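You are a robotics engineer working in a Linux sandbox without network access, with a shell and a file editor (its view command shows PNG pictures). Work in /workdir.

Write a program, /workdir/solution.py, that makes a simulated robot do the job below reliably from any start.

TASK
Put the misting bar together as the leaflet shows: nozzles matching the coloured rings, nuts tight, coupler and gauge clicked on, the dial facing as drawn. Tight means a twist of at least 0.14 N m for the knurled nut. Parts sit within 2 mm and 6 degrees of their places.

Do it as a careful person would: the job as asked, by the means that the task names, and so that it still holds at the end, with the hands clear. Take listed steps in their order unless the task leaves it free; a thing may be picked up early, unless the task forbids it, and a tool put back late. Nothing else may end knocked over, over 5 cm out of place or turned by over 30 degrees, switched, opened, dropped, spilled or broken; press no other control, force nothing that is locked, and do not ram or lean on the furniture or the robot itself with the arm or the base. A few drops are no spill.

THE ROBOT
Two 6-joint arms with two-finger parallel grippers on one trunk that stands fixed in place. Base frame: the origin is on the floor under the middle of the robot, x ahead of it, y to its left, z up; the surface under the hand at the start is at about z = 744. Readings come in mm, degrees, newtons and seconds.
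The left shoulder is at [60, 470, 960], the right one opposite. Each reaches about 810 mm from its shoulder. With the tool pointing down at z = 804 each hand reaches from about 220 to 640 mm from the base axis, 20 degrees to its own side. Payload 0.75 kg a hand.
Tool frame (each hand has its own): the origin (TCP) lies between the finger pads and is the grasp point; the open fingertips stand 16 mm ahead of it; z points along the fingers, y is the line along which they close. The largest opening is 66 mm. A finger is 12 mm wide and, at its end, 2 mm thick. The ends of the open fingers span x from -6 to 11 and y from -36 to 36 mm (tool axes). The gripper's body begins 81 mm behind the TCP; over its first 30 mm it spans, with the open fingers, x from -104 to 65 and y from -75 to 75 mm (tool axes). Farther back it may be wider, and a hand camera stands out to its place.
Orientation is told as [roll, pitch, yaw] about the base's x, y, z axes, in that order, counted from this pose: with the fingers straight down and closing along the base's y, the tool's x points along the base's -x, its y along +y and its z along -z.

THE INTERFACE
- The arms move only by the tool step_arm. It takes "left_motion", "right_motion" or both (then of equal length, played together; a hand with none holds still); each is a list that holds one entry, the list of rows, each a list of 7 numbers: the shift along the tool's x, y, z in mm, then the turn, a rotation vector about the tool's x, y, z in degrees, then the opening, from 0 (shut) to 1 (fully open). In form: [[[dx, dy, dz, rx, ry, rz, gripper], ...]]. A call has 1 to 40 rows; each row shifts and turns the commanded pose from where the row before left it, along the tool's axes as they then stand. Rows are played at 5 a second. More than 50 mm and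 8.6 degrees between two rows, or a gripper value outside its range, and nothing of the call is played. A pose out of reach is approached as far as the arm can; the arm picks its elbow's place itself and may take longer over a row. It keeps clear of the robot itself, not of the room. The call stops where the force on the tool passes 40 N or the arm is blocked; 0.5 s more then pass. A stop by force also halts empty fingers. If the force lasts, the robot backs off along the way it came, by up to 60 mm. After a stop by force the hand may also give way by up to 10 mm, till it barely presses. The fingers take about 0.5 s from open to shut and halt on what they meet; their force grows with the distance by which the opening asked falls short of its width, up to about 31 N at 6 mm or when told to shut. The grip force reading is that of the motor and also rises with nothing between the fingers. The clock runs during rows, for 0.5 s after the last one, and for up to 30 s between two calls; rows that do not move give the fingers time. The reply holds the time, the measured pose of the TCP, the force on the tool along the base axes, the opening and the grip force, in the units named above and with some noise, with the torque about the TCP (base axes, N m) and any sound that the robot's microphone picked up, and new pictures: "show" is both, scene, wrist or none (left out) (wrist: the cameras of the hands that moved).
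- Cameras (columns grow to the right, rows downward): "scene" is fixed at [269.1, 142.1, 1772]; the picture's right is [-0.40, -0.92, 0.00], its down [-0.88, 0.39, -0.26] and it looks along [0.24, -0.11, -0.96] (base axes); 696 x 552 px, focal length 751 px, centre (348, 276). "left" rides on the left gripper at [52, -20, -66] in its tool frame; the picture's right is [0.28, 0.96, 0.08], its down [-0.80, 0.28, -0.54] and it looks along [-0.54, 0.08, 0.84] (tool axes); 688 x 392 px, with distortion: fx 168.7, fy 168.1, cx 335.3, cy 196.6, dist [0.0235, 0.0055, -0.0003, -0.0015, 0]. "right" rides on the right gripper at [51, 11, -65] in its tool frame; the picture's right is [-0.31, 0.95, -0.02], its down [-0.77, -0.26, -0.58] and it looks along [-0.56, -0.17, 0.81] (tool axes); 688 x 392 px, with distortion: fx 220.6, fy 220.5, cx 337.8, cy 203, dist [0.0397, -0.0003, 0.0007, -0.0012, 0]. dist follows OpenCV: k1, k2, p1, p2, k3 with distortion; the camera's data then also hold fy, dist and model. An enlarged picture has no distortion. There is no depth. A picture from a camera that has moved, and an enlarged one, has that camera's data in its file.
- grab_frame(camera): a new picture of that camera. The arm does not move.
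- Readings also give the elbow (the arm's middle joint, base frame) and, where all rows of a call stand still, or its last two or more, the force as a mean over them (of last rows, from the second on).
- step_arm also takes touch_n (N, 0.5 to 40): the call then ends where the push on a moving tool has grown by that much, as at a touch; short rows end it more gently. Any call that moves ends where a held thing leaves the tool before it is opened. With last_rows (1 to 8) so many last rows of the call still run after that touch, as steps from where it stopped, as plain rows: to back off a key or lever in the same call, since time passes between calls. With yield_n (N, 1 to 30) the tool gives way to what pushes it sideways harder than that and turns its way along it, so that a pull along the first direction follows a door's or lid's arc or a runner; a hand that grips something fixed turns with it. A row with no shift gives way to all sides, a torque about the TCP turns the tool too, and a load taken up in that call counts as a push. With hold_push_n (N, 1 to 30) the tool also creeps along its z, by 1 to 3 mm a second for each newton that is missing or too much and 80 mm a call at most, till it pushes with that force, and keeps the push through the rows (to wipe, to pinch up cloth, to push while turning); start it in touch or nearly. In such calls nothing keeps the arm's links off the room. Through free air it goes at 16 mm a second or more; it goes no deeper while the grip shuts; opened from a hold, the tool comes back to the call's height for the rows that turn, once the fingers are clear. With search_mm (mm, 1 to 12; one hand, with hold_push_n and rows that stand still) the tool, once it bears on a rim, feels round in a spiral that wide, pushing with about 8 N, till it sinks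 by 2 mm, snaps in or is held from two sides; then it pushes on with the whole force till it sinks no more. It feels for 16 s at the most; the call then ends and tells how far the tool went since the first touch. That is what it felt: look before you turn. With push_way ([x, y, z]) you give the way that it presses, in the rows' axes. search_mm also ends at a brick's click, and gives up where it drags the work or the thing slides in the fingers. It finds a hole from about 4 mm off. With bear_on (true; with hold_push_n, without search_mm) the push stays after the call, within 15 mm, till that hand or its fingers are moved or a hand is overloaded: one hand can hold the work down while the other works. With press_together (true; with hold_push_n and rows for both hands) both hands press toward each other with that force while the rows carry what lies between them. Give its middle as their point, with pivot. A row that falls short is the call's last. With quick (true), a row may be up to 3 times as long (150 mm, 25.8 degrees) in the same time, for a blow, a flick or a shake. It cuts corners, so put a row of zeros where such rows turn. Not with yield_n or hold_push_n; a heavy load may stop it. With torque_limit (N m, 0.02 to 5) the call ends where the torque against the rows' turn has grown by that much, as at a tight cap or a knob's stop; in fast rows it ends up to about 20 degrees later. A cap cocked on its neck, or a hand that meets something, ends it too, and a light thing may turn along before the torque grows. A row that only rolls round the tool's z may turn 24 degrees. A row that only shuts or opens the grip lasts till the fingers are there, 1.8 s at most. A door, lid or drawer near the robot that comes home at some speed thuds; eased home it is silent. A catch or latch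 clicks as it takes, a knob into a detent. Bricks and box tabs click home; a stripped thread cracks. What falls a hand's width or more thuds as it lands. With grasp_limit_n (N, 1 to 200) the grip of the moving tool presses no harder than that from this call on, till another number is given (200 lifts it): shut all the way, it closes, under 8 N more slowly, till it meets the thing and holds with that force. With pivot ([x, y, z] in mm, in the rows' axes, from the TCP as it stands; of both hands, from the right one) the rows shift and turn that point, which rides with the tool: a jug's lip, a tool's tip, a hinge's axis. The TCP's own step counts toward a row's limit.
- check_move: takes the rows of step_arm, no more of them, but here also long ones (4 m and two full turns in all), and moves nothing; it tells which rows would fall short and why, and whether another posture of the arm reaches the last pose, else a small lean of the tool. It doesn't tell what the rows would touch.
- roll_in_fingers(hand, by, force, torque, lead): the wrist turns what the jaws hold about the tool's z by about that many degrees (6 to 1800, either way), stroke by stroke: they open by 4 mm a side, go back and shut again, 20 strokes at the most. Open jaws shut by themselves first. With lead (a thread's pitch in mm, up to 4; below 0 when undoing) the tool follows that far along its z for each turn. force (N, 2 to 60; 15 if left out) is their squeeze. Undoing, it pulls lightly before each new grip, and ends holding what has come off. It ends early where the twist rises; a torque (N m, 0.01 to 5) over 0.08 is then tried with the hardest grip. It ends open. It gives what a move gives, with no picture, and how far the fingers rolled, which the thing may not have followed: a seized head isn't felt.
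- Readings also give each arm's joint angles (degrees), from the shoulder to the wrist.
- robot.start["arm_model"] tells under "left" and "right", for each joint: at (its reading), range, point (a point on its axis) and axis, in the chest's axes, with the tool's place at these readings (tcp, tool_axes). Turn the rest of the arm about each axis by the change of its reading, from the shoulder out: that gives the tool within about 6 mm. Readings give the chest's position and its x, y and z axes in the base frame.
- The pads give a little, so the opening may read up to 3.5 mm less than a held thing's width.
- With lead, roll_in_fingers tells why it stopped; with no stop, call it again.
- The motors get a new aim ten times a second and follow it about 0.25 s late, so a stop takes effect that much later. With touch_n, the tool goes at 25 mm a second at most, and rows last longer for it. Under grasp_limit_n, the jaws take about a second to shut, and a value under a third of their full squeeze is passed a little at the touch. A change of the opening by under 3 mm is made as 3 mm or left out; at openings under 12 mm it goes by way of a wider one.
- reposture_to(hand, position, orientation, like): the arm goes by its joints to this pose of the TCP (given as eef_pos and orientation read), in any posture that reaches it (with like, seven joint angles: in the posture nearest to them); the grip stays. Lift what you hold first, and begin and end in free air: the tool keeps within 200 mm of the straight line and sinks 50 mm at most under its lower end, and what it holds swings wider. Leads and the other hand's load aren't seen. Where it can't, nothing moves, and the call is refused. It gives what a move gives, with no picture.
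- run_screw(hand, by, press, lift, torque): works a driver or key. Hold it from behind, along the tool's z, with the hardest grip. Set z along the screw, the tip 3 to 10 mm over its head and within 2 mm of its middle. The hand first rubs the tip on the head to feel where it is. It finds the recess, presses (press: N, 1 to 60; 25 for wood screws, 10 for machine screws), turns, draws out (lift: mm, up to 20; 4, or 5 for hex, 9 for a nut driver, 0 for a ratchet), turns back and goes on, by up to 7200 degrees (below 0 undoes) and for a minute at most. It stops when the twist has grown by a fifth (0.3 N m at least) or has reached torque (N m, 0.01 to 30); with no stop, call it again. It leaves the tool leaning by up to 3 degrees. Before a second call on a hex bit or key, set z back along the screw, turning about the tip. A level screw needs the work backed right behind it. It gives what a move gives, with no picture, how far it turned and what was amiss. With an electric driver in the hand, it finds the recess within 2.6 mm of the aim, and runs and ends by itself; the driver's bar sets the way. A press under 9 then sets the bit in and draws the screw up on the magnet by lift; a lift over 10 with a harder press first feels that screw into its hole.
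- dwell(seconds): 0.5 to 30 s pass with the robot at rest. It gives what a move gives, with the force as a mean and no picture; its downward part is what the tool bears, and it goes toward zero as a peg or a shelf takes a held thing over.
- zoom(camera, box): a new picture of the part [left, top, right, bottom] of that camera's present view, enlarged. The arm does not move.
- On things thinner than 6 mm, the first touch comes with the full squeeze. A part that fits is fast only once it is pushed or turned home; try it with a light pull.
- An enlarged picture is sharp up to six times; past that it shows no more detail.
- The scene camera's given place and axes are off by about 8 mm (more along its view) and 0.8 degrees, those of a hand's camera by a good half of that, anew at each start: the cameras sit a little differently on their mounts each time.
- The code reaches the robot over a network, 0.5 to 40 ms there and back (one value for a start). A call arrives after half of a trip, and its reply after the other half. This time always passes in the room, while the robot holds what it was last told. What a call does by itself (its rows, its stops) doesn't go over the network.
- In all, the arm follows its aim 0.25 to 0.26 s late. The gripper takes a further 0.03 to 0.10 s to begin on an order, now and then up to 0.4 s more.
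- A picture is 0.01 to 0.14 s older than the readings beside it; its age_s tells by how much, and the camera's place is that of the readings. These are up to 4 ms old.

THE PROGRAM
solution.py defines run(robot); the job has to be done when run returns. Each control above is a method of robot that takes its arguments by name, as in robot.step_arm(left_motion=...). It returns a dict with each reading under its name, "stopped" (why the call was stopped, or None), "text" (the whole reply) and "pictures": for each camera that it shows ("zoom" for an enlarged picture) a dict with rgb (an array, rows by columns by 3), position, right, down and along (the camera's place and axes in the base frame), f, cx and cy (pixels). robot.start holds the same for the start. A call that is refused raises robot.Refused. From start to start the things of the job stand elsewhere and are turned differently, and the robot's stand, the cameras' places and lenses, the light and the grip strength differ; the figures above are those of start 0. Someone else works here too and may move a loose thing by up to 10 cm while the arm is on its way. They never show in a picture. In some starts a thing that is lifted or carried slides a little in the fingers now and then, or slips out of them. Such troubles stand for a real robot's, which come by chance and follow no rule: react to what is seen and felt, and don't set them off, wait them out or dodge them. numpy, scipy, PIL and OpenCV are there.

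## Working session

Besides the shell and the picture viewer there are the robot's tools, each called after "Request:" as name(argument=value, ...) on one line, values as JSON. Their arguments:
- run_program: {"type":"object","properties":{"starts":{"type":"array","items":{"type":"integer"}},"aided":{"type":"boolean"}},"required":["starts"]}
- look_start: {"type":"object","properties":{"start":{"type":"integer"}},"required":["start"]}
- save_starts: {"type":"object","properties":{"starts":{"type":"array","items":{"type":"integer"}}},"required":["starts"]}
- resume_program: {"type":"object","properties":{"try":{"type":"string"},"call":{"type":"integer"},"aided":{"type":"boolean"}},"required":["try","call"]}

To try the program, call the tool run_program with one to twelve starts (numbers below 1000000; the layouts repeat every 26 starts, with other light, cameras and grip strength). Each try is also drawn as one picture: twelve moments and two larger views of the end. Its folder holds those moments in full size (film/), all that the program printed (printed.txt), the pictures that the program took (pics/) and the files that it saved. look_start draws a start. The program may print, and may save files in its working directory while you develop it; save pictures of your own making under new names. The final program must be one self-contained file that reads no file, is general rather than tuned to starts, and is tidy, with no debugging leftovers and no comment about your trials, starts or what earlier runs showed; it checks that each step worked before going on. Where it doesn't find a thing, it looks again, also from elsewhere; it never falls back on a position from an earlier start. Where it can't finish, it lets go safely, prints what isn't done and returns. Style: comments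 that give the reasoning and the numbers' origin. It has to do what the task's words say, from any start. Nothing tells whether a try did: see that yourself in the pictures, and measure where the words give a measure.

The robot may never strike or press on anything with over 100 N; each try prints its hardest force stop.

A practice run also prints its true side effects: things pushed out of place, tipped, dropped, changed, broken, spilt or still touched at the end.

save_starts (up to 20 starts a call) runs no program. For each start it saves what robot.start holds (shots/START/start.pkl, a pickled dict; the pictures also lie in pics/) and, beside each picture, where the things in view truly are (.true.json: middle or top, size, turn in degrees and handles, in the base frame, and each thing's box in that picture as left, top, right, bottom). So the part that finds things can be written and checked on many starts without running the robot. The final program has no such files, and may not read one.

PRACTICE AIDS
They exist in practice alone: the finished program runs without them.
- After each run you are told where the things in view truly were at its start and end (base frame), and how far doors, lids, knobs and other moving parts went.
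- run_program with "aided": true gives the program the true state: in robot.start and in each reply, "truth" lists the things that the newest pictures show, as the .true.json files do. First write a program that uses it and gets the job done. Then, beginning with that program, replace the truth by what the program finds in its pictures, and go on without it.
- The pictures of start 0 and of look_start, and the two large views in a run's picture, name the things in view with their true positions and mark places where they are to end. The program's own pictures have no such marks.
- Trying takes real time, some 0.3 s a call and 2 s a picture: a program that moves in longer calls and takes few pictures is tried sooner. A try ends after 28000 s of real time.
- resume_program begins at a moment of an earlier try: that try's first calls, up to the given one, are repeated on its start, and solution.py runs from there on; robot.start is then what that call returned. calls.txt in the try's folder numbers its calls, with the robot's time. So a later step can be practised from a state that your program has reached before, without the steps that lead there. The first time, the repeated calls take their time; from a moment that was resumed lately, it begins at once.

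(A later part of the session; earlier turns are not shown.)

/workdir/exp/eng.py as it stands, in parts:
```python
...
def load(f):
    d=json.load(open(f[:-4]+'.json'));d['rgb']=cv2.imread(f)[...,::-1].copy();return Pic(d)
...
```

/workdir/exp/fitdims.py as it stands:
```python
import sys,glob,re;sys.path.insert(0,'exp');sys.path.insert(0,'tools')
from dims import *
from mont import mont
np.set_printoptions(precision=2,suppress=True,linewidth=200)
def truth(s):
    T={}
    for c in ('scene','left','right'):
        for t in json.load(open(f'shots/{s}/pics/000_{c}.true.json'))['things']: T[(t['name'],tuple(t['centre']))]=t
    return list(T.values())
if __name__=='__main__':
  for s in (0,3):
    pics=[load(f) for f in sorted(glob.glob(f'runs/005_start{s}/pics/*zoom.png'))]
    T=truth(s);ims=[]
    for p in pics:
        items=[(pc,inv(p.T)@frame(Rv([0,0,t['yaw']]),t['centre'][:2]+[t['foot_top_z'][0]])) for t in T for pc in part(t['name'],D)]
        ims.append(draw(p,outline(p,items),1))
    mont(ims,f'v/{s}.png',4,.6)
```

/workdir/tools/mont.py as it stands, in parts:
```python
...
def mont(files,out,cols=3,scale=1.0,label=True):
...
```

View /workdir/v/b.png

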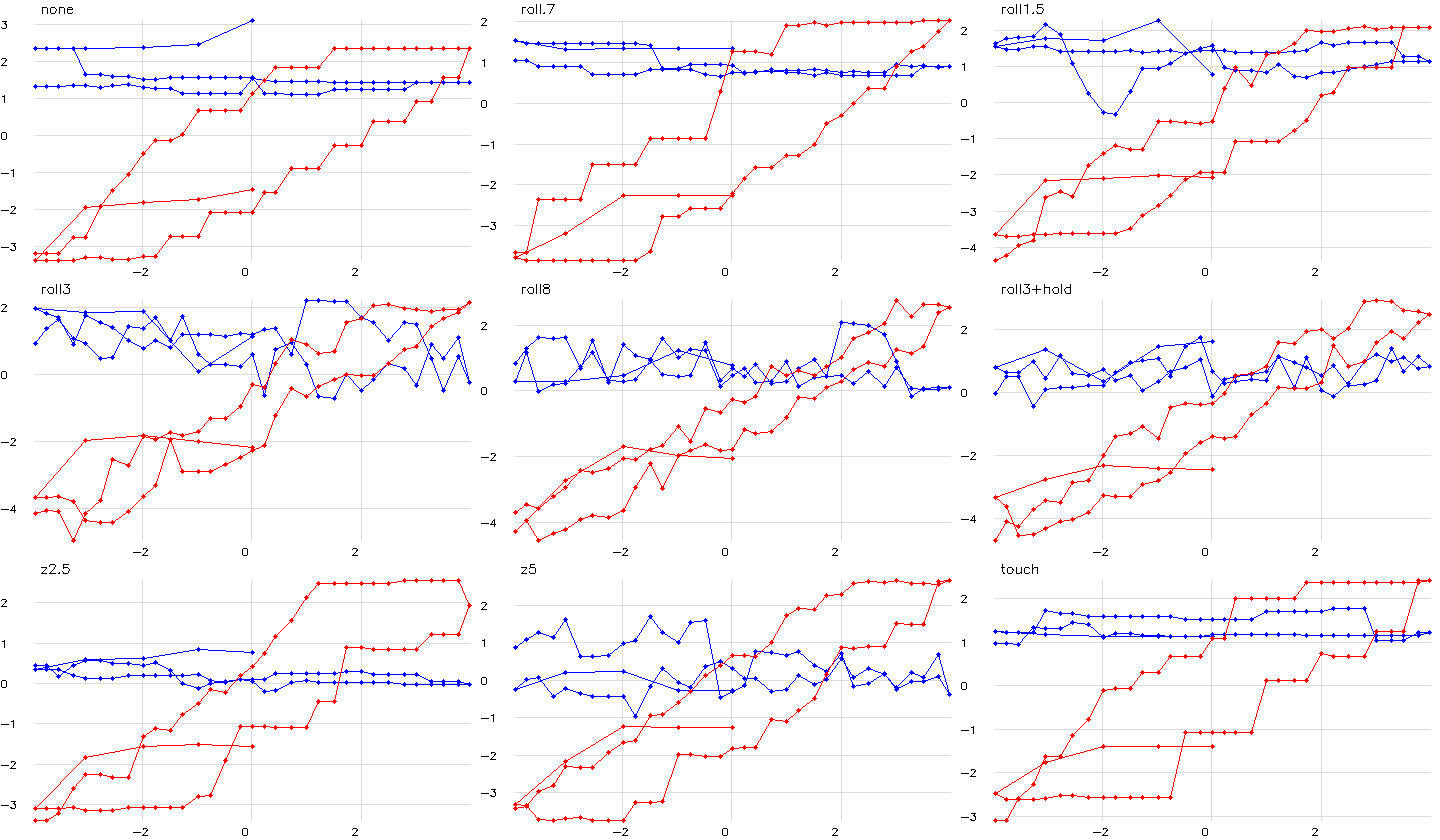

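```bash
cd /workdir && ls -la . exp tools runs && cat exp/lib0.py
```

```text
.:
total 48
drwxr-xr-x  9 agent agent 4096 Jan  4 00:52 .
drwxr-xr-x 22 root  root  4096 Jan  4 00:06 ..
drwxr-xr-x  2 agent agent 4096 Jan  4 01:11 exp
drwxr-xr-x  2 agent agent 4096 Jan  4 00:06 pics
drwxr-xr-x 18 agent agent 4096 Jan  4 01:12 runs
drwxr-xr-x 28 agent agent 4096 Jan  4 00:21 shots
-rw-r--r--  1 agent agent 4807 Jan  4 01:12 solution.py
drwxr-xr-x  3 agent agent 4096 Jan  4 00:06 start0
drwxr-xr-x  2 agent agent 4096 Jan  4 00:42 tools
drwxr-xr-x  2 agent agent 4096 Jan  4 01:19 v

exp:
total 608
drwxr-xr-x 2 agent agent   4096 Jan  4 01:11 .
drwxr-xr-x 9 agent agent   4096 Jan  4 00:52 ..
-rw-r--r-- 1 agent agent 549103 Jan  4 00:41 campose.pkl
-rw-r--r-- 1 agent agent   3189 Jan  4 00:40 campose.py
-rw-r--r-- 1 agent agent    600 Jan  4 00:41 chk.py
-rw-r--r-- 1 agent agent   4196 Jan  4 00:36 dims.py
-rw-r--r-- 1 agent agent   5367 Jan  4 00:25 eng.py
-rw-r--r-- 1 agent agent    758 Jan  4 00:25 fitdims.py
-rw-r--r-- 1 agent agent   4745 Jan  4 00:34 fitdims2.py
-rw-r--r-- 1 agent agent    986 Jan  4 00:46 grid.py
-rw-r--r-- 1 agent agent   2328 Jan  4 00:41 kinfit.py
-rw-r--r-- 1 agent agent   4097 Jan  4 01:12 lib0.py
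-rw-r--r-- 1 agent agent    519 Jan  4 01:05 ramps.py
-rw-r--r-- 1 agent agent    397 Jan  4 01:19 ramps2.py

runs:
total 72
drwxr-xr-x 18 agent agent 4096 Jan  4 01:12 .
drwxr-xr-x  9 agent agent 4096 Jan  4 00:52 ..
drwxr-xr-x  4 agent agent 4096 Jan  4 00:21 003_start1
drwxr-xr-x  4 agent agent 4096 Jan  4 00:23 004_start1
drwxr-xr-x  4 agent agent 4096 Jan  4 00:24 005_start0
drwxr-xr-x  4 agent agent 4096 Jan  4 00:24 005_start3
drwxr-xr-x  4 agent agent 4096 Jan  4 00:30 006_start2
drwxr-xr-x  4 agent agent 4096 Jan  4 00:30 006_start4
drwxr-xr-x  4 agent agent 4096 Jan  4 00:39 007_start16
drwxr-xr-x  4 agent agent 4096 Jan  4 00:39 007_start5
drwxr-xr-x  4 agent agent 4096 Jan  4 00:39 007_start7
drwxr-xr-x  4 agent agent 4096 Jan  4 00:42 008_start3
drwxr-xr-x  4 agent agent 4096 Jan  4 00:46 009_start1
drwxr-xr-x  4 agent agent 4096 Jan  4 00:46 009_start3
drwxr-xr-x  4 agent agent 4096 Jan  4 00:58 010_start1
drwxr-xr-x  4 agent agent 4096 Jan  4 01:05 011_start1
drwxr-xr-x  4 agent agent 4096 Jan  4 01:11 012_start27
drwxr-xr-x  4 agent agent 4096 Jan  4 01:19 013_start27

tools:
total 16
drwxr-xr-x 2 agent agent 4096 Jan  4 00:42 .
drwxr-xr-x 9 agent agent 4096 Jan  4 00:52 ..
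-rw-r--r-- 1 agent agent  853 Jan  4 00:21 mont.py
-rw-r--r-- 1 agent agent 1011 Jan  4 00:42 plot.py
import numpy as np, cv2, pickle, time
from scipy.spatial.transform import Rotation as Ro
np.set_printoptions(precision=2,suppress=True,linewidth=200)
R0=np.diag([-1.,1,-1])
def Rof(o): return Ro.from_euler('xyz',o,degrees=True).as_matrix()@R0
def eul(R): return Ro.from_matrix(R@R0).as_euler('xyz',degrees=True)
def rv(R): return Ro.from_matrix(R).as_rotvec(degrees=True)
def Rv(v): return Ro.from_rotvec(np.asarray(v,float),degrees=True).as_matrix()
class Kin:
    def __init__(s,start,h):
        m=start['arm_model'][h]; I=[0,1,3,4,5,6]
        s.at=np.array(m['at'])[I]; s.pt=np.array(m['point'])[I]; s.ax=np.array(m['axis'])[I]
        s.ax/=np.linalg.norm(s.ax,axis=1)[:,None]
        s.rng=np.array(m['range'])[I]
        s.tcp=np.array(m['tcp']); s.R=Ro.from_matrix(np.array(m['tool_axes']).T).as_matrix()
        s.cp=np.array(start['chest position']); s.cR=Ro.from_matrix(np.array(start['chest axes']).T).as_matrix()
    def fk(s,q,full=False):
        R=s.cR.copy(); t=s.cp.copy(); P=[];A=[]
        for i in range(6):
            P.append(R@s.pt[i]+t);A.append(R@s.ax[i])
            Ri=Rv(s.ax[i]*(q[i]-s.at[i]))
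            t=R@(s.pt[i]-Ri@s.pt[i])+t; R=R@Ri
        p=R@s.tcp+t
        if full: return p,R@s.R,np.array(P),np.array(A)
        return p,R@s.R
    def ik(s,p,R,q):
        q=np.array(q,float)
        for _ in range(30):
            p1,R1,P,A=s.fk(q,True)
            e=np.r_[p-p1,np.radians(rv(R@R1.T))*200]
            if np.abs(e).max()<1e-3: break
            J=np.r_[np.cross(A,p1-P).T,A.T*200]
            d=np.degrees(np.linalg.solve(J.T@J+1*np.eye(6),J.T@e))
            q+=d*min(1,15/np.abs(d).max())
        return q
class Arm:
    def __init__(s,robot,h,log):
        s.r=robot;s.h=h;s.log=log;s.kin=Kin(robot.start,h);s.take(robot.start);s.cp=s.p.copy();s.cR=s.R.copy();s.g=1.0
    def take(s,r):
        h=s.h;s.last=r
        s.p=np.array(r[h+'_eef_pos']);s.R=Rof(r[h+'_orientation']);s.q=np.array(r[h+'_joint angles'])[[0,1,3,4,5,6]]
        s.F=np.array(r[h+'_wrist_force']);s.T=np.array(r[h+'_torque']);s.w=r[h+'_gripper_width']
    def rows(s,p,R,g,v=40,w=8,n=1):
        n=int(max(n,np.ceil(np.linalg.norm(p-s.cp)/v),np.ceil(np.linalg.norm(rv(s.cR.T@R))/w)))
        d=(p-s.cp)/n; r=rv(s.cR.T@R)/n; out=[];Rc=s.cR
        for i in range(n):
            out.append([float(x) for x in np.r_[Rc.T@d,r,g]]);Rc=Rc@Rv(r)
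        return out
    def go(s,p=None,R=None,g=None,v=40,w=8,n=1,hold=0,tag='',**kw):
        p=s.cp if p is None else np.array(p,float);R=s.cR if R is None else R;g=s.g if g is None else g
        rows=s.rows(p,R,g,v,w,n)+[[0,0,0,0,0,0,g]]*hold
        while rows:
            r=s.r.step_arm(**{s.h+'_motion':[rows[:40]]},**kw);rows=rows[40:]
        s.cp,s.cR,s.g=p,R,g;s.take(r);s.note(tag,r)
        return r
    def note(s,tag,r):
        qc=s.kin.ik(s.cp,s.cR,s.q); qm=s.kin.ik(s.p,s.R,s.q)
        if tag: print(tag,s.h,'t',r['time_s'],'cmd',s.cp,'err',s.p-s.cp,rv(s.R@s.cR.T),'dq',qm-qc,'F',s.F,'T',s.T,'w',s.w,r['stopped'] or '')
        s.log.append(dict(tag=tag,h=s.h,cp=s.cp,cR=s.cR,qc=qc,r={k:v for k,v in r.items() if k!='pictures'}))
def proj(p,X):
    d=np.asarray(X,float)-p['position']; z=d@p['along']
    return np.array([p['cx']+p['f']*(d@p['right'])/z,p['cy']+p['f']*(d@p['down'])/z])
def play(a,qs,rnd=6,**kw):
    rows=[]
    for q in qs:
        p,R=a.kin.fk(q);x=np.r_[(a.cR.T@(p-a.cp)).round(1),rv(a.cR.T@R).round(2)];rows.append([float(v) for v in x]+[a.g]);a.cp,a.cR=a.cp+a.cR@x[:3],a.cR@Rv(x[3:])
    r=a.r.step_arm(**{a.h+'_motion':[rows]},**kw);a.take(r)
    a.qm=a.kin.ik(a.p,a.R,a.q);a.qc=a.kin.ik(a.cp,a.cR,a.q);return r

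def goq(a,P,R):
    q0=a.kin.ik(a.cp,a.cR,a.q);q=a.kin.ik(np.array(P,float),R,a.q);n=int(np.abs(q-q0).max()/2.5)+1
    qs=list(np.linspace(q0,q,n+1)[1:])
    while qs: play(a,qs[:40]);qs=qs[40:]
    return q
def poses(a,ps,**kw):
    rows=[]
    for p,R in ps:
        x=np.r_[(a.cR.T@(p-a.cp)).round(1),rv(a.cR.T@R).round(2)];rows.append([float(v) for v in x]+[a.g]);a.cp,a.cR=a.cp+a.cR@x[:3],a.cR@Rv(x[3:])
    r=a.r.step_arm(**{a.h+'_motion':[rows]},**kw);a.take(r);return r
```

```bash
cd /workdir && cat exp/eng.py exp/dims.py && cat shots/0/pics/*scene*.true.json | head -c 3500
```

```text
import numpy as np, cv2, json
from scipy.spatial import ConvexHull
from scipy.spatial.transform import Rotation as Ro
def rv(R): return Ro.from_matrix(R).as_rotvec(degrees=True)
def Rv(v): return cv2.Rodrigues(np.radians(np.asarray(v,float)))[0]
def frame(R=np.eye(3),p=(0,0,0)):
    T=np.eye(4);T[:3,:3]=R;T[:3,3]=p;return T
def inv(T): return frame(T[:3,:3].T,-T[:3,:3].T@T[:3,3])
def app(T,X): return np.asarray(X,float)@T[:3,:3].T+T[:3,3]
class Pic:
    def __init__(s,d):
        R=Ro.from_matrix(np.array([d['right'],d['down'],d['along']]).T).as_matrix()
        s.T=frame(R,d['position']);s.f=np.array([d['f'],d.get('fy',d['f'])]);s.c=np.array([d['cx'],d['cy']])-.5
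        rgb=np.asarray(d['rgb'])
        if 'dist' in d:
            K=np.array([[s.f[0],0,s.c[0]],[0,s.f[1],s.c[1]],[0,0,1]])
            m1,m2=cv2.initUndistortRectifyMap(K,np.array(d['dist'],float),None,K,rgb.shape[1::-1],cv2.CV_32FC1)
            rgb=cv2.remap(rgb,m1,m2,cv2.INTER_CUBIC)
        s.rgb=rgb;s.im=rgb.astype(np.float32);s.size=np.array(rgb.shape[1::-1])
    def px(s,X): return X[...,:2]/X[...,2:]*s.f+s.c
    def ray(s,u):
        u=(np.asarray(u,float)-s.c)/s.f
        return np.concatenate([u,np.ones(u.shape[:-1]+(1,))],-1)
    def at(s,u):
        u=u.astype(np.float32);return cv2.remap(s.im,u[...,0],u[...,1],cv2.INTER_LINEAR,borderMode=cv2.BORDER_REPLICATE)
def load(f):
    d=json.load(open(f[:-4]+'.json'));d['rgb']=cv2.imread(f)[...,::-1].copy();return Pic(d)
class Piece:
    def __init__(s,col,V):
        s.col=col;s.V=np.asarray(V,float);s._pl=None
    @property
    def planes(s):
        if s._pl is None: s._pl=np.unique(ConvexHull(s.V).equations.round(5),axis=0)
        return s._pl
def lathe(col,prof,T=np.eye(4),n=48):
    a=np.arange(n)*2*np.pi/n;k=2/(1+np.cos(np.pi/n))
    return Piece(col,app(T,np.concatenate([np.c_[k*r*np.cos(a),k*r*np.sin(a),np.full(n,z)] for r,z in prof])))
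def outline(pic,items,step=3.,off=1.5):
    """items: (piece, T piece->camera). returns samples (k, i, j, t), pixel, normal, colour outside"""
    K=[];I=[];J=[];W=[];U=[];N=[];Z=[];boxes={}
    for k,(pc,T) in enumerate(items):
        X=app(T,pc.V)
        if X[:,2].min()<5:
            if X[:,2].max()>5: boxes[k]=(np.array([-1e9,-1e9]),np.array([1e9,1e9]))
            continue
        u=pic.px(X);lo,hi=u.min(0),u.max(0)
        if (hi<0).any() or (lo>pic.size).any(): continue
        boxes[k]=(lo,hi)
        h=cv2.convexHull(u.astype(np.float32),returnPoints=False)[:,0];g=np.roll(h,-1)
        e=u[g]-u[h];L=np.linalg.norm(e,axis=1)+1e-9;c=np.r_[0,np.cumsum(L)]
        sd=np.arange(step/2,c[-1],max(step,c[-1]/400));m=np.searchsorted(c,sd)-1;t=(sd-c[m])/L[m]
        za,zb=X[h[m],2],X[g[m],2];w=t*za/(t*za+(1-t)*zb)
        K.append(np.full(len(m),k));I.append(h[m]);J.append(g[m]);W.append(w);U.append(u[h[m]]+t[:,None]*e[m]);Z.append(za+w*(zb-za))
        N.append(np.c_[e[m,1],-e[m,0]]/L[m,None])
    if not K: return None
    K,I,J,W,U,N,Z=map(np.concatenate,(K,I,J,W,U,N,Z))
    ok=((U>4)&(U<pic.size-5)).all(1);K,I,J,W,U,N,Z=[a[ok] for a in (K,I,J,W,U,N,Z)]
    n=len(K);P=np.r_[U-.3*N,U-off*N,U+.3*N,U+off*N];D=pic.ray(P);best=np.full(4*n,np.inf);who=np.full(4*n,-1)
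    for k,(lo,hi) in boxes.items():
        sel=np.flatnonzero(((P>=lo)&(P<=hi)).all(1))
        if not len(sel): continue
        pc,T=items[k];A=pc.planes[:,:3]@T[:3,:3].T;b=pc.planes[:,3]-A@T[:3,3]
        den=D[sel]@A.T;den[np.abs(den)<1e-12]=1e-12;t=-b/den
        t0=np.where(den<0,t,0).max(1);t1=np.where(den>0,t,np.inf).min(1)
        hit=(t0<t1)&(t0<best[sel]);best[sel[hit]]=t0[hit];who[sel[hit]]=k
    cols=np.array([pc.col for pc,_ in items]+['table'])[who].reshape(4,n);who=who.reshape(4,n)
    ok=(who[0]==K)&(cols[0]==cols[1])&(cols[2]==cols[3])&(cols[0]!=cols[2])
    return dict(k=K[ok],i=I[ok],j=J[ok],w=W[ok],u=U[ok],n=N[ok],cin=cols[0][ok],cout=cols[3][ok])
def points(o,items):
    X=np.zeros((len(o['k']),3))
    for k in np.unique(o['k']):
        m=o['k']==k;pc,T=items[k];w=o['w'][m,None]
        X[m]=app(T,pc.V[o['i'][m]]*(1-w)+pc.V[o['j'][m]]*w)
    return X
REF=dict(red=(170,40,45),yellow=(190,140,30),green=(35,115,55),blue=(50,85,165),white=(195,190,190),black=(40,40,42),brass=(140,95,25),table=(100,120,140),hole=(110,105,105),mesh=(115,120,140),dark=(12,12,14),finger=(35,35,35))
def search(pic,o,reach):
    s=np.arange(-reach-1,reach+1.01,.5)
    c=pic.at(o['u'][:,None]+s[None,:,None]*o['n'][:,None])
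    g=c[:,:-2]-c[:,2:];s=s[1:-1]
    a=np.array([REF[x] for x in o['cin']],float);b=np.array([REF[x] for x in o['cout']],float)
    d=a-b
    chroma=np.isin(o['cin'],['red','yellow','green','blue','brass'])|np.isin(o['cout'],['red','yellow','green','blue','brass'])
    dc=a/np.linalg.norm(a,axis=1)[:,None]-b/np.linalg.norm(b,axis=1)[:,None]
    d=np.where(chroma[:,None],dc,d);d/=np.linalg.norm(d,axis=1)[:,None]+1e-9
    sc=np.einsum('nsc,nc->ns',g,d)
    i=(sc*np.exp(-.5*(s/reach)**2))[:,1:-1].argmax(1)+1;r=np.arange(len(i))
    y0,y1,y2=sc[r,i-1],sc[r,i],sc[r,i+1]
    ok=(y1>=y0)&(y1>=y2)&(y1>3)
    return s[i]+.25*np.clip((y0-y2)/np.minimum(y0-2*y1+y2,-1e-6),-1,1),ok,y1
def draw(pic,o,sc=2,d=None):
    im=cv2.resize(pic.rgb[...,::-1],None,fx=sc,fy=sc,interpolation=cv2.INTER_CUBIC)
    if o is not None:
      for u in o['u']: cv2.circle(im,tuple(np.round(((u+.5)*sc-.5)*16).astype(int)),8,(255,0,255),-1,cv2.LINE_AA,4)
    return im
from eng import *
D=dict(pitch=60,sx=188,sxr=188,zt=26,rt=13.5,rc=16,c0=167,c1=212,rr=13,zr0=44,zr1=51,rb=12.5,zb=52,zb2=54,rp=10.6,rp2=9.5,zp=64,rh=5.7,zh=62.5,
       rcol=13,zcol=46,rsb=7,rsb2=5,zsb=64,zsb2=60,rsr=4.7,rsr2=3,zsr=63,zsr2=60,fx=150,fw=9,fl=45,fh=5,fh2=11,fy=20,fz=26,
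       s_r=9,s_z0=22,s_z1=31,s_rp=4,s_rp2=2.8,s_zp=35.5,s_z2=37,s_rm=5,
       n_rf=9,n_zf=3,n_r=6.7,n_z1=16.5,n_r2=5,n_z2=19,
       k_r=15.7,k_z1=20,k_r2=14.3,k_z2=21.5,k_rh=7.2,k_r0=15,
       c_r=13,c_z1=24,c_r2=11,c_z2=26,c_rb=7.5,c_zb=30,c_rs=5.6,c_rt=4.8,c_z3=50,
       g_r=12.5,g_z1=22,g_r2=10.5,g_z2=24,g_zc=50,g_R=20,g_b=11,g_f=11)
def at(x,y=0,z=0,R=np.eye(3)): return frame(R,(x,y,z))
def bar(D):
    d=type('d',(),D);P=[]
    A=at(0,0,d.zt,Rv([0,90,0]))
    xs=np.linspace(-170,170,7)
    for a,b in zip(xs,xs[1:]): P.append(lathe('white',[(d.rt,a),(d.rt,b)],A))
    for sg in (-1,1):
        P.append(lathe('white',[(d.rc-1,sg*d.c0),(d.rc,sg*(d.c0+1)),(d.rc,sg*(d.c1-1.5)),(d.rc-1.5,sg*d.c1)],A))
        P.append(Piece('black',[(sg*d.fx+a*d.fw,b*y,z) for a in(-1,1) for b in(-1,1) for y,z in((d.fl,0),(d.fl,d.fh),(d.fy,d.fh2))]))
        P.append(Piece('black',[(sg*d.fx+a*d.fw,b*d.fy,z) for a in(-1,1) for b in(-1,1) for z in(0.1,d.fz)]))
    for i,c in enumerate(['red','yellow','green','green','yellow']):
        T=at((i-2)*d.pitch)
        P+=[lathe('white',[(d.rb,d.zt),(d.rb,d.zb),(d.rp,d.zb2)],T),lathe(c,[(d.rr,d.zr0),(d.rr,d.zr1)],T),
            lathe('white',[(d.rp,d.zb2),(d.rp,d.zp-1),(d.rp2,d.zp)],T),lathe('hole',[(d.rh,d.zp),(d.rh,d.zp+.02)],T)][:3]
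    P+=[lathe('blue',[(d.rcol,d.zt),(d.rcol,d.zcol-.7),(d.rcol-.7,d.zcol)],at(-d.sx)),lathe('red',[(d.rcol,d.zt),(d.rcol,d.zcol-.7),(d.rcol-.7,d.zcol)],at(d.sxr)),
        lathe('brass',[(d.rsb,d.zcol),(d.rsb,d.zsb2),(d.rsb2,d.zsb)],at(-d.sx)),lathe('brass',[(d.rsr,d.zcol),(d.rsr,d.zsr2),(d.rsr2,d.zsr)],at(d.sxr))]
    return P
def part(n,D):
    d=type('d',(),D)
    if n=='misting bar': return bar(D)
    if n=='strainer': return [lathe('blue',[(d.s_r,d.s_z0),(d.s_r,d.s_z1-.5),(d.s_r-.5,d.s_z1)]),lathe('blue',[(d.s_rp,d.s_z1),(d.s_rp,d.s_zp),(d.s_rp2,d.s_z2)]),lathe('mesh',[(d.s_rm-1,0),(d.s_rm,1.5),(d.s_rm,d.s_z0)])]
    if 'nozzle' in n:
        c=n.split()[0];return [lathe(c,[(d.n_rf,0),(d.n_rf,d.n_zf)]),lathe(c,[(d.n_r,d.n_zf),(d.n_r,d.n_z1),(d.n_r2,d.n_z2)])]
    if 'nut' in n: return [lathe('black',[(d.k_r0,0),(d.k_r,1),(d.k_r,d.k_z1),(d.k_r2,d.k_z2)]),lathe('dark',[(d.k_rh,d.k_z2),(d.k_rh,d.k_z2+.02)])]
    if 'coupler' in n: return [lathe('blue',[(d.c_r-.7,0),(d.c_r,.7),(d.c_r,d.c_z1),(d.c_r2,d.c_z2)]),lathe('brass',[(d.c_rb,d.c_z2),(d.c_rb,d.c_zb)]),lathe('brass',[(d.c_rs,d.c_zb),(d.c_rs,d.c_z3-5),(d.c_rt,d.c_z3)])]
    if 'gauge' in n: return [lathe('red',[(d.g_r-.7,0),(d.g_r,.7),(d.g_r,d.g_z1),(d.g_r2,d.g_z2)]),lathe('brass',[(5.3,d.g_z2),(5.3,d.g_zc-15)]),
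        lathe('black',[(d.g_R-1,-d.g_f),(d.g_R,1-d.g_f),(d.g_R,d.g_b-1.5),(d.g_R-1.5,d.g_b)],at(0,0,d.g_zc,Rv([-90,0,0])))]
D.update({'pitch': 60, 'sx': 188, 'sxr': 188, 'zt': 25.8, 'rt': 13.5, 'rc': 16.5, 'c0': 165.8, 'c1': 212.0, 'rr': 13.33, 'zr0': 42.2, 'zr1': 51, 'rb': 12.8, 'zb': 51.85, 'zb2': 53.9, 'rp': 11.05, 'rp2': 10.3, 'zp': 63.75, 'rcol': 13.4, 'zcol': 45.8, 'rsb': 6.7, 'rsb2': 4.93, 'zsb': 61.9, 'zsb2': 58.7, 'rsr': 4.96, 'rsr2': 3.27, 'zsr': 61.9, 'zsr2': 58.7, 'fx': 152, 'fw': 8.7, 'fl': 44.75, 'fh': 5.5, 'fh2': 11.1, 'fy': 18, 'fz': 25.5, 's_r': 8.92, 's_z0': 22, 's_z1': 30.9, 's_rp': 3.96, 's_rp2': 2.9, 's_zp': 35.45, 's_z2': 36.9, 's_rm': 5.09, 'n_rf': 8.96, 'n_zf': 2.9, 'n_r': 6.75, 'n_z1': 16.08, 'n_r2': 4.98, 'n_z2': 18.87, 'k_r': 16.2, 'k_z1': 19.66, 'k_r2': 14.57, 'k_z2': 21.34, 'k_rh': 7.35, 'k_r0': 15.78, 'c_r': 12.8, 'c_z1': 21.42, 'c_r2': 10.35, 'c_z2': 23.55, 'c_rb': 7.75, 'c_zb': 27.36, 'c_rs': 5.52, 'c_rt': 4.5, 'c_z3': 46, 'g_r': 12.8, 'g_z1': 21.5, 'g_r2': 10.4, 'g_z2': 23.6, 'g_zc': 50, 'g_R': 19, 'g_b': 10, 'g_f': 10})
D.update({'fh2':11.4,'fy':17.8,'c_r': 12.78, 'c_z1': 21.3, 'c_r2': 10.5, 'c_z2': 23.4, 'c_rb': 7.78, 'c_zb': 27.27, 'c_rs': 5.66, 'c_rt': 4.67, 'c_z3': 46.16, 'g_r': 12.8, 'g_z1': 21.3, 'g_r2': 10.7, 'g_z2': 23.3, 'g_zc': 49.42, 'g_R': 19.42, 'g_b': 9.3, 'g_f': 9.9})
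{"time_s": 0.0, "things": [{"name": "misting bar", "centre": [537.0, 41.0, 776.0], "size": [424.0, 90.0, 64.0], "yaw": -95.0, "tilt": 0, "foot_top_z": [744.0, 808.0], "box": [188, 203, 483, 330]}, {"name": "strainer", "centre": [406.0, 421.0, 762.0], "size": [18.0, 18.0, 37.0], "yaw": -83.0, "tilt": 0, "foot_top_z": [744.0, 781.0], "box": [102, 454, 120, 468]}, {"name": "red nozzle", "centre": [379.0, 61.0, 753.0], "size": [18.0, 18.0, 19.0], "yaw": 150.0, "tilt": 0, "foot_top_z": [744.0, 763.0]}, {"name": "strainer", "centre": [586.0, 342.0, 762.0], "size": [18.0, 18.0, 37.0], "yaw": 46.0, "tilt": 0, "foot_top_z": [744.0, 781.0], "box": [115, 307, 131, 321]}, {"name": "yellow nozzle", "centre": [586.0, -237.0, 753.0], "size": [18.0, 18.0, 19.0], "yaw": -91.0, "tilt": 0, "foot_top_z": [744.0, 763.0], "box": [491, 156, 504, 171]}, {"name": "strainer", "centre": [613.0, 58.0, 762.0], "size": [18.0, 18.0, 37.0], "yaw": 168.0, "tilt": 0, "foot_top_z": [744.0, 781.0], "box": [299, 212, 312, 227]}, {"name": "green nozzle", "centre": [333.0, 250.0, 753.0], "size": [18.0, 18.0, 19.0], "yaw": 146.0, "tilt": 0, "foot_top_z": [744.0, 763.0], "box": [248, 454, 262, 468]}, {"name": "strainer", "centre": [321.0, 125.0, 762.0], "size": [18.0, 18.0, 37.0], "yaw": -40.0, "tilt": 0, "foot_top_z": [744.0, 781.0]}, {"name": "green nozzle", "centre": [605.0, -85.0, 753.0], "size": [18.0, 18.0, 19.0], "yaw": -84.0, "tilt": 0, "foot_top_z": [744.0, 763.0], "box": [393, 184, 405, 198]}, {"name": "strainer", "centre": [420.0, 21.0, 762.0], "size": [18.0, 18.0, 37.0], "yaw": 142.0, "tilt": 0, "foot_top_z": [744.0, 781.0], "box": [379, 324, 393, 338]}, {"name": "yellow nozzle", "centre": [320.0, 54.0, 753.0], "size": [18.0, 18.0, 19.0], "yaw": -11.0, "tilt": 0, "foot_top_z": [744.0, 763.0], "box":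 [386, 403, 399, 417]}, {"name": "knurled nut", "centre": [312.0, -73.0, 754.0], "size": [32.0, 32.0, 22.0], "yaw": 142.0, "tilt": 0, "foot_top_z": [744.0, 765.0], "box": [468, 364, 494, 390]}, {"name": "knurled nut", "centre": [406.0, -102.0, 754.0], "size": [32.0, 32.0, 22.0], "yaw": 23.0, "tilt": 0, "foot_top_z": [744.0, 765.0], "box": [457, 295, 482, 320]}, {"name": "knurled nut", "centre": [446.0, -310.0, 754.0], "size": [32.0, 32.0, 22.0], "yaw": -175.0, "tilt": 0, "foot_top_z": [744.0, 765.0], "box": [574, 213, 596, 237]}, {"name": "knurled nut", "centre": [368.0, -250.0, 754.0], "size": [32.0, 32.0, 22.0], "yaw": -49.0, "tilt": 0, "foot_top_z": [744.0, 765.0], "box": [563, 277, 590, 303]}, {"name": "knurled nut", "centre": [485.0, 287.0, 754.0], "size": [32.0, 32.0, 22.0], "yaw": 136.0, "tilt": 0, "foot_top_z": [744.0, 765.0], "box": [175, 354, 202, 380]}]}
```

View /workdir/start0/pics/000_scene.png

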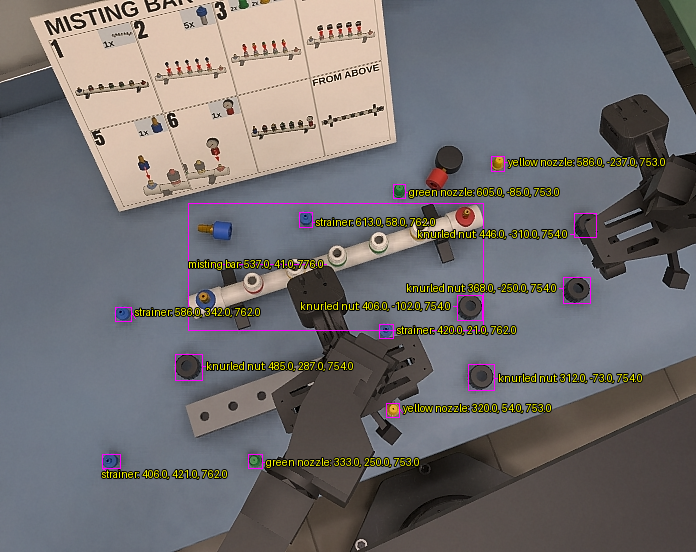

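```bash
cd /workdir && cat exp/kinfit.py exp/campose.py && python3 - <<'E'
import pickle,cv2,sys,numpy as np
sys.path.insert(0,'tools');from mont import mont
L=[]
for s in (5,7,16):
    d=pickle.load(open(f'runs/007_start{s}/log.pkl','rb'))
    for i,x in enumerate(d['shots']):
        if isinstance(x,dict): h,k,r,p=x['h'],x['kind'],x['r'],x['pic']
        else: h,k,r,p=x
        if k!='pose': print(s,i,h,k,r[h+'_gripper_width'],round(p['f']),end=' | ')
        if k=='gripz' and s==7: L.append(p['rgb'][...,::-1].copy())
    print()
import os
if os.path.exists('v/a.png'): os.remove('v/a.png')
mont(L,'v/a.png',2,1)
E
```

```text
import sys,pickle;sys.path.insert(0,'exp')
from lib0 import Kin,Rof
from eng import *
from scipy.optimize import least_squares
np.set_printoptions(precision=2,suppress=True,linewidth=220)
out=pickle.load(open('exp/campose.pkl','rb'))
for (s,h),res in out.items():
    if (s,h)==(5,'left'):continue
    st=pickle.load(open(f'runs/007_start{s}/log.pkl','rb'))['start'];K=Kin(st,h);rows=[]
    for r in res:
        if r['q']<.55 or r['n']<150:continue
        p=np.array(r['r'][h+'_eef_pos']);R=Rof(r['r'][h+'_orientation']);q0=np.array(r['r'][h+'_joint angles'])[[0,1,3,4,5,6]];q=K.ik(p,R,q0)
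        _,_,P,A=K.fk(q,True);c=r['T0'][:3,3];Rc=r['T0'][:3,:3];k=np.pi/180
        e=np.r_[r['T'][:3,3]-c,rv(r['T'][:3,:3]@Rc.T)]
        Jq=np.r_[np.cross(A,c-P).T*k,A.T]
        rot=lambda Ax,o:np.r_[np.cross(Ax,c-o).T*k,Ax.T]
        tr=lambda Ax:np.r_[Ax.T,np.zeros((3,len(Ax)))]
        ms=[(1,(P[1]+P[2])/2,.8),(2,(P[2]+P[4])/2,.7),(4,P[4]+60*R[:,2],.3),(5,p-100*R[:,2]-20*R[:,0],.5)]
        tau=np.array([sum(np.cross(x-P[j],[0,0,-9.8e-3*m])@A[j] for l,x,m in ms if l>=j) for j in range(6)])
        B=dict(q=Jq,he=np.c_[tr(R.T),rot(R.T,p)],g=(Jq*tau)[:,1:],base=np.c_[tr(np.eye(3)),rot(np.eye(3),P[1])],gain=Jq*(q-K.at)/57,
               sin=np.c_[Jq*np.sin(q*k),Jq*np.cos(q*k)],wrot=rot(np.eye(3),p),sg=(Jq*np.sign(tau))[:,3:])
        C=np.linalg.inv(r['H'])*2+np.diag([.3,.3,.3,.1,.1,.1])**2
        rows.append((e,B,np.linalg.cholesky(np.linalg.inv(C)).T,p-c,q,tau,np.linalg.solve(Jq,e)))
    print(s,h,len(rows))
    sig=dict(q=1.5,he=[4,4,4,1,1,1],g=[.3,.3,2,2,2],base=[1,1,1,.3,.3,.3],gain=1,sin=1,wrot=2,sg=1)
    for names in(['q','he'],['q','he','g'],['q','he','g','base'],['q','he','g','gain'],['q','he','g','sin'],['q','he','g','wrot'],['q','he','g','sg'],['q','he','g','sg','base','gain','wrot']):
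        J=[np.hstack([B[n] for n in names]) for e,B,*_ in rows];pr=np.concatenate([np.ones(rows[0][1][n].shape[1])/sig[n] for n in names])
        x=np.linalg.lstsq(np.vstack([r[2]@j for r,j in zip(rows,J)]+[np.diag(pr)]),np.concatenate([r[2]@r[0] for r in rows]+[0*pr]),rcond=None)[0]
        E=np.array([r[0]-j@x for r,j in zip(rows,J)]);E[:,:3]+=np.cross(np.radians(E[:,3:]),[r[3] for r in rows])
        print('  ',names,np.sqrt((E**2).mean(0)),x if names[-1] in('sg',) or names==['q','he','g','wrot'] else '')
import sys,glob,re,pickle,time;sys.path.insert(0,'exp');sys.path.insert(0,'tools')
from fitdims import *
def cam(T0,x): return frame(Rv(x[3:])@T0[:3,:3],T0[:3,3]+x[:3])
M={n:part(n,D) for n in('misting bar','strainer','red nozzle','green nozzle','yellow nozzle','knurled nut')}
def blobs(p):
    im=cv2.GaussianBlur(p.im,(0,0),1)+5;r,g,b=im.transpose(2,0,1)
    return dict(red=(r>1.9*g)&(r>1.6*b)&(r>50),green=(g>1.35*r)&(g>1.35*b)&(g>40),yellow=(r>2*b)&(g>1.7*b)&(r>70),blue=(b>1.4*g)&(b>1.7*r)&(b>40))
out={}
for s in (5,7,16):
    d=pickle.load(open(f'runs/007_start{s}/log.pkl','rb'))
    obj=[[t['name'],frame(Rv([0,0,t['yaw']]),t['centre'][:2]+[t['foot_top_z'][0]])] for t in truth(s)]
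    marks=[(c,app(obj[0][1],[x,0,46])) for c,x in zip(['blue','red','yellow','green','green','yellow','red'],[-188,-120,-60,0,60,120,188])]
    marks+=[(n.split()[0] if 'noz' in n else 'blue',app(T,[0,0,9 if 'noz' in n else 27])) for n,T in obj[1:] if 'nut' not in n]
    for h in("left","right")[:2-(s==16)]:
        sh=[x for x in d['shots'] if x['h']==h and x['kind']=='pose'];pics=[Pic(x['pic']) for x in sh]
        mask=np.percentile([p.im.max(2) for p in pics],80,axis=0)<75;mask=cv2.dilate(mask.astype(np.uint8),np.ones((9,9)))>0
        dts=[{c:np.minimum(cv2.distanceTransform((~m).astype(np.uint8),cv2.DIST_L2,3),25) for c,m in blobs(p).items()} for p in pics]
        def cost(x):
            t=0
            for p,dt in zip(pics,dts):
                Ti=inv(p.T@frame(Rv(x[3:]),x[:3]))
                X=app(Ti,[m[1] for m in marks]);U=p.px(X).astype(int)
                for (c,_),x_,u in zip(marks,X,U):
                    if x_[2]>20 and (u>=0).all() and (u<p.size).all() and not mask[u[1],u[0]]: t+=dt[c][u[1],u[0]]-12
            return t
        x=np.zeros(6);c0=cost(x);rng=np.random.default_rng(0)
        for k in range(500):
            y=x+rng.normal(size=6)*[1,1,1,1,1,1]*(1.5 if k<250 else .5);c=cost(y)
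            if c<c0:x,c0=y,c
        res=[];ims=[]
        for p,sx in zip(pics,sh):
            T=p.T@frame(Rv(x[3:]),x[:3])
            for reach in (14,14,10,10,7,5,3,2,2):
                items=[(pc,inv(T)@To) for n,To in obj for pc in M[n]];o=outline(p,items,off=1)
                dd,ok,y=search(p,o,reach);X=points(o,items);u=o['u'].astype(int);ok&=~mask[u[:,1],u[:,0]]&(o['cin']!='mesh')&(o['cin']!='dark')
                a=np.c_[o['n']*p.f,-(o['n']*p.f*X[:,:2]).sum(1)/X[:,2]]/X[:,2:];aw=a@T[:3,:3].T
                J=np.c_[-aw,-np.cross(X@T[:3,:3].T,aw)*np.pi/180];e=np.zeros(6)
                for _ in range(4):
                    w=ok/(1+((dd-J@e)/(reach/3))**2)**2;H=J.T@(J*w[:,None])+np.eye(6)*reach**2/20;e=np.linalg.solve(H,J.T@(w*dd))
                T=cam(T,e)
            q=(ok&(np.abs(dd)<.8)).sum()/max(1,(~mask[u[:,1],u[:,0]]).sum())
            res.append(dict(T=T,T0=p.T,H=H,q=q,r=sx['r'],n=ok.sum()));ims.append(draw(p,o,1))
        E=np.array([np.r_[(inv(r['T0'])@r['T'])[:3,3],rv((inv(r['T0'])@r['T'])[:3,:3])] for r in res]);g=np.array([r['q'] for r in res])>.55
        print(s,h,g.sum(),'cam frame mean',E[g].mean(0),'sd',E[g].std(0))
        out[s,h]=res
mont(ims[:6],'v/a.png',3,.9)
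pickle.dump(out,open('exp/campose.pkl','wb'))
5 22 left grip 66.0 281 | 5 23 left gripz 66.0 640 | 5 24 left grip 40.0 281 | 5 25 left gripz 40.0 640 | 5 26 left grip 20.1 281 | 5 27 left gripz 20.1 640 | 5 28 left grip 0.0 281 | 5 29 left gripz 0.0 640 | 5 52 right grip 66.0 205 | 5 53 right gripz 66.0 467 | 5 54 right grip 40.0 205 | 5 55 right gripz 40.0 467 | 5 56 right grip 20.1 205 | 5 57 right gripz 20.1 467 | 5 58 right grip 0.0 205 | 5 59 right gripz 0.0 467 | 
7 22 left grip 66.0 200 | 7 23 left gripz 66.0 452 | 7 24 left grip 40.0 200 | 7 25 left gripz 40.0 452 | 7 26 left grip 20.1 200 | 7 27 left gripz 20.1 452 | 7 28 left grip 0.0 200 | 7 29 left gripz 0.0 452 | 7 52 right grip 65.4 200 | 7 53 right gripz 65.4 456 | 7 54 right grip 39.4 200 | 7 55 right gripz 39.4 456 | 7 56 right grip 19.5 200 | 7 57 right gripz 19.5 456 | 7 58 right grip 0.0 200 | 7 59 right gripz 0.0 456 | 
16 22 left grip 66.0 217 | 16 23 left gripz 66.0 494 | 16 24 left grip 40.0 217 | 16 25 left gripz 40.0 494 | 16 26 left grip 20.0 217 | 16 27 left gripz 20.0 494 | 16 28 left grip 0.0 217 | 16 29 left gripz 0.0 494 | 16 52 right grip 66.0 222 | 16 53 right gripz 66.0 505 | 16 54 right grip 40.0 222 | 16 55 right gripz 40.0 505 | 16 56 right grip 20.0 222 | 16 57 right gripz 20.0 505 | 16 58 right grip 0.0 222 | 16 59 right gripz 0.0 505 | 
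```

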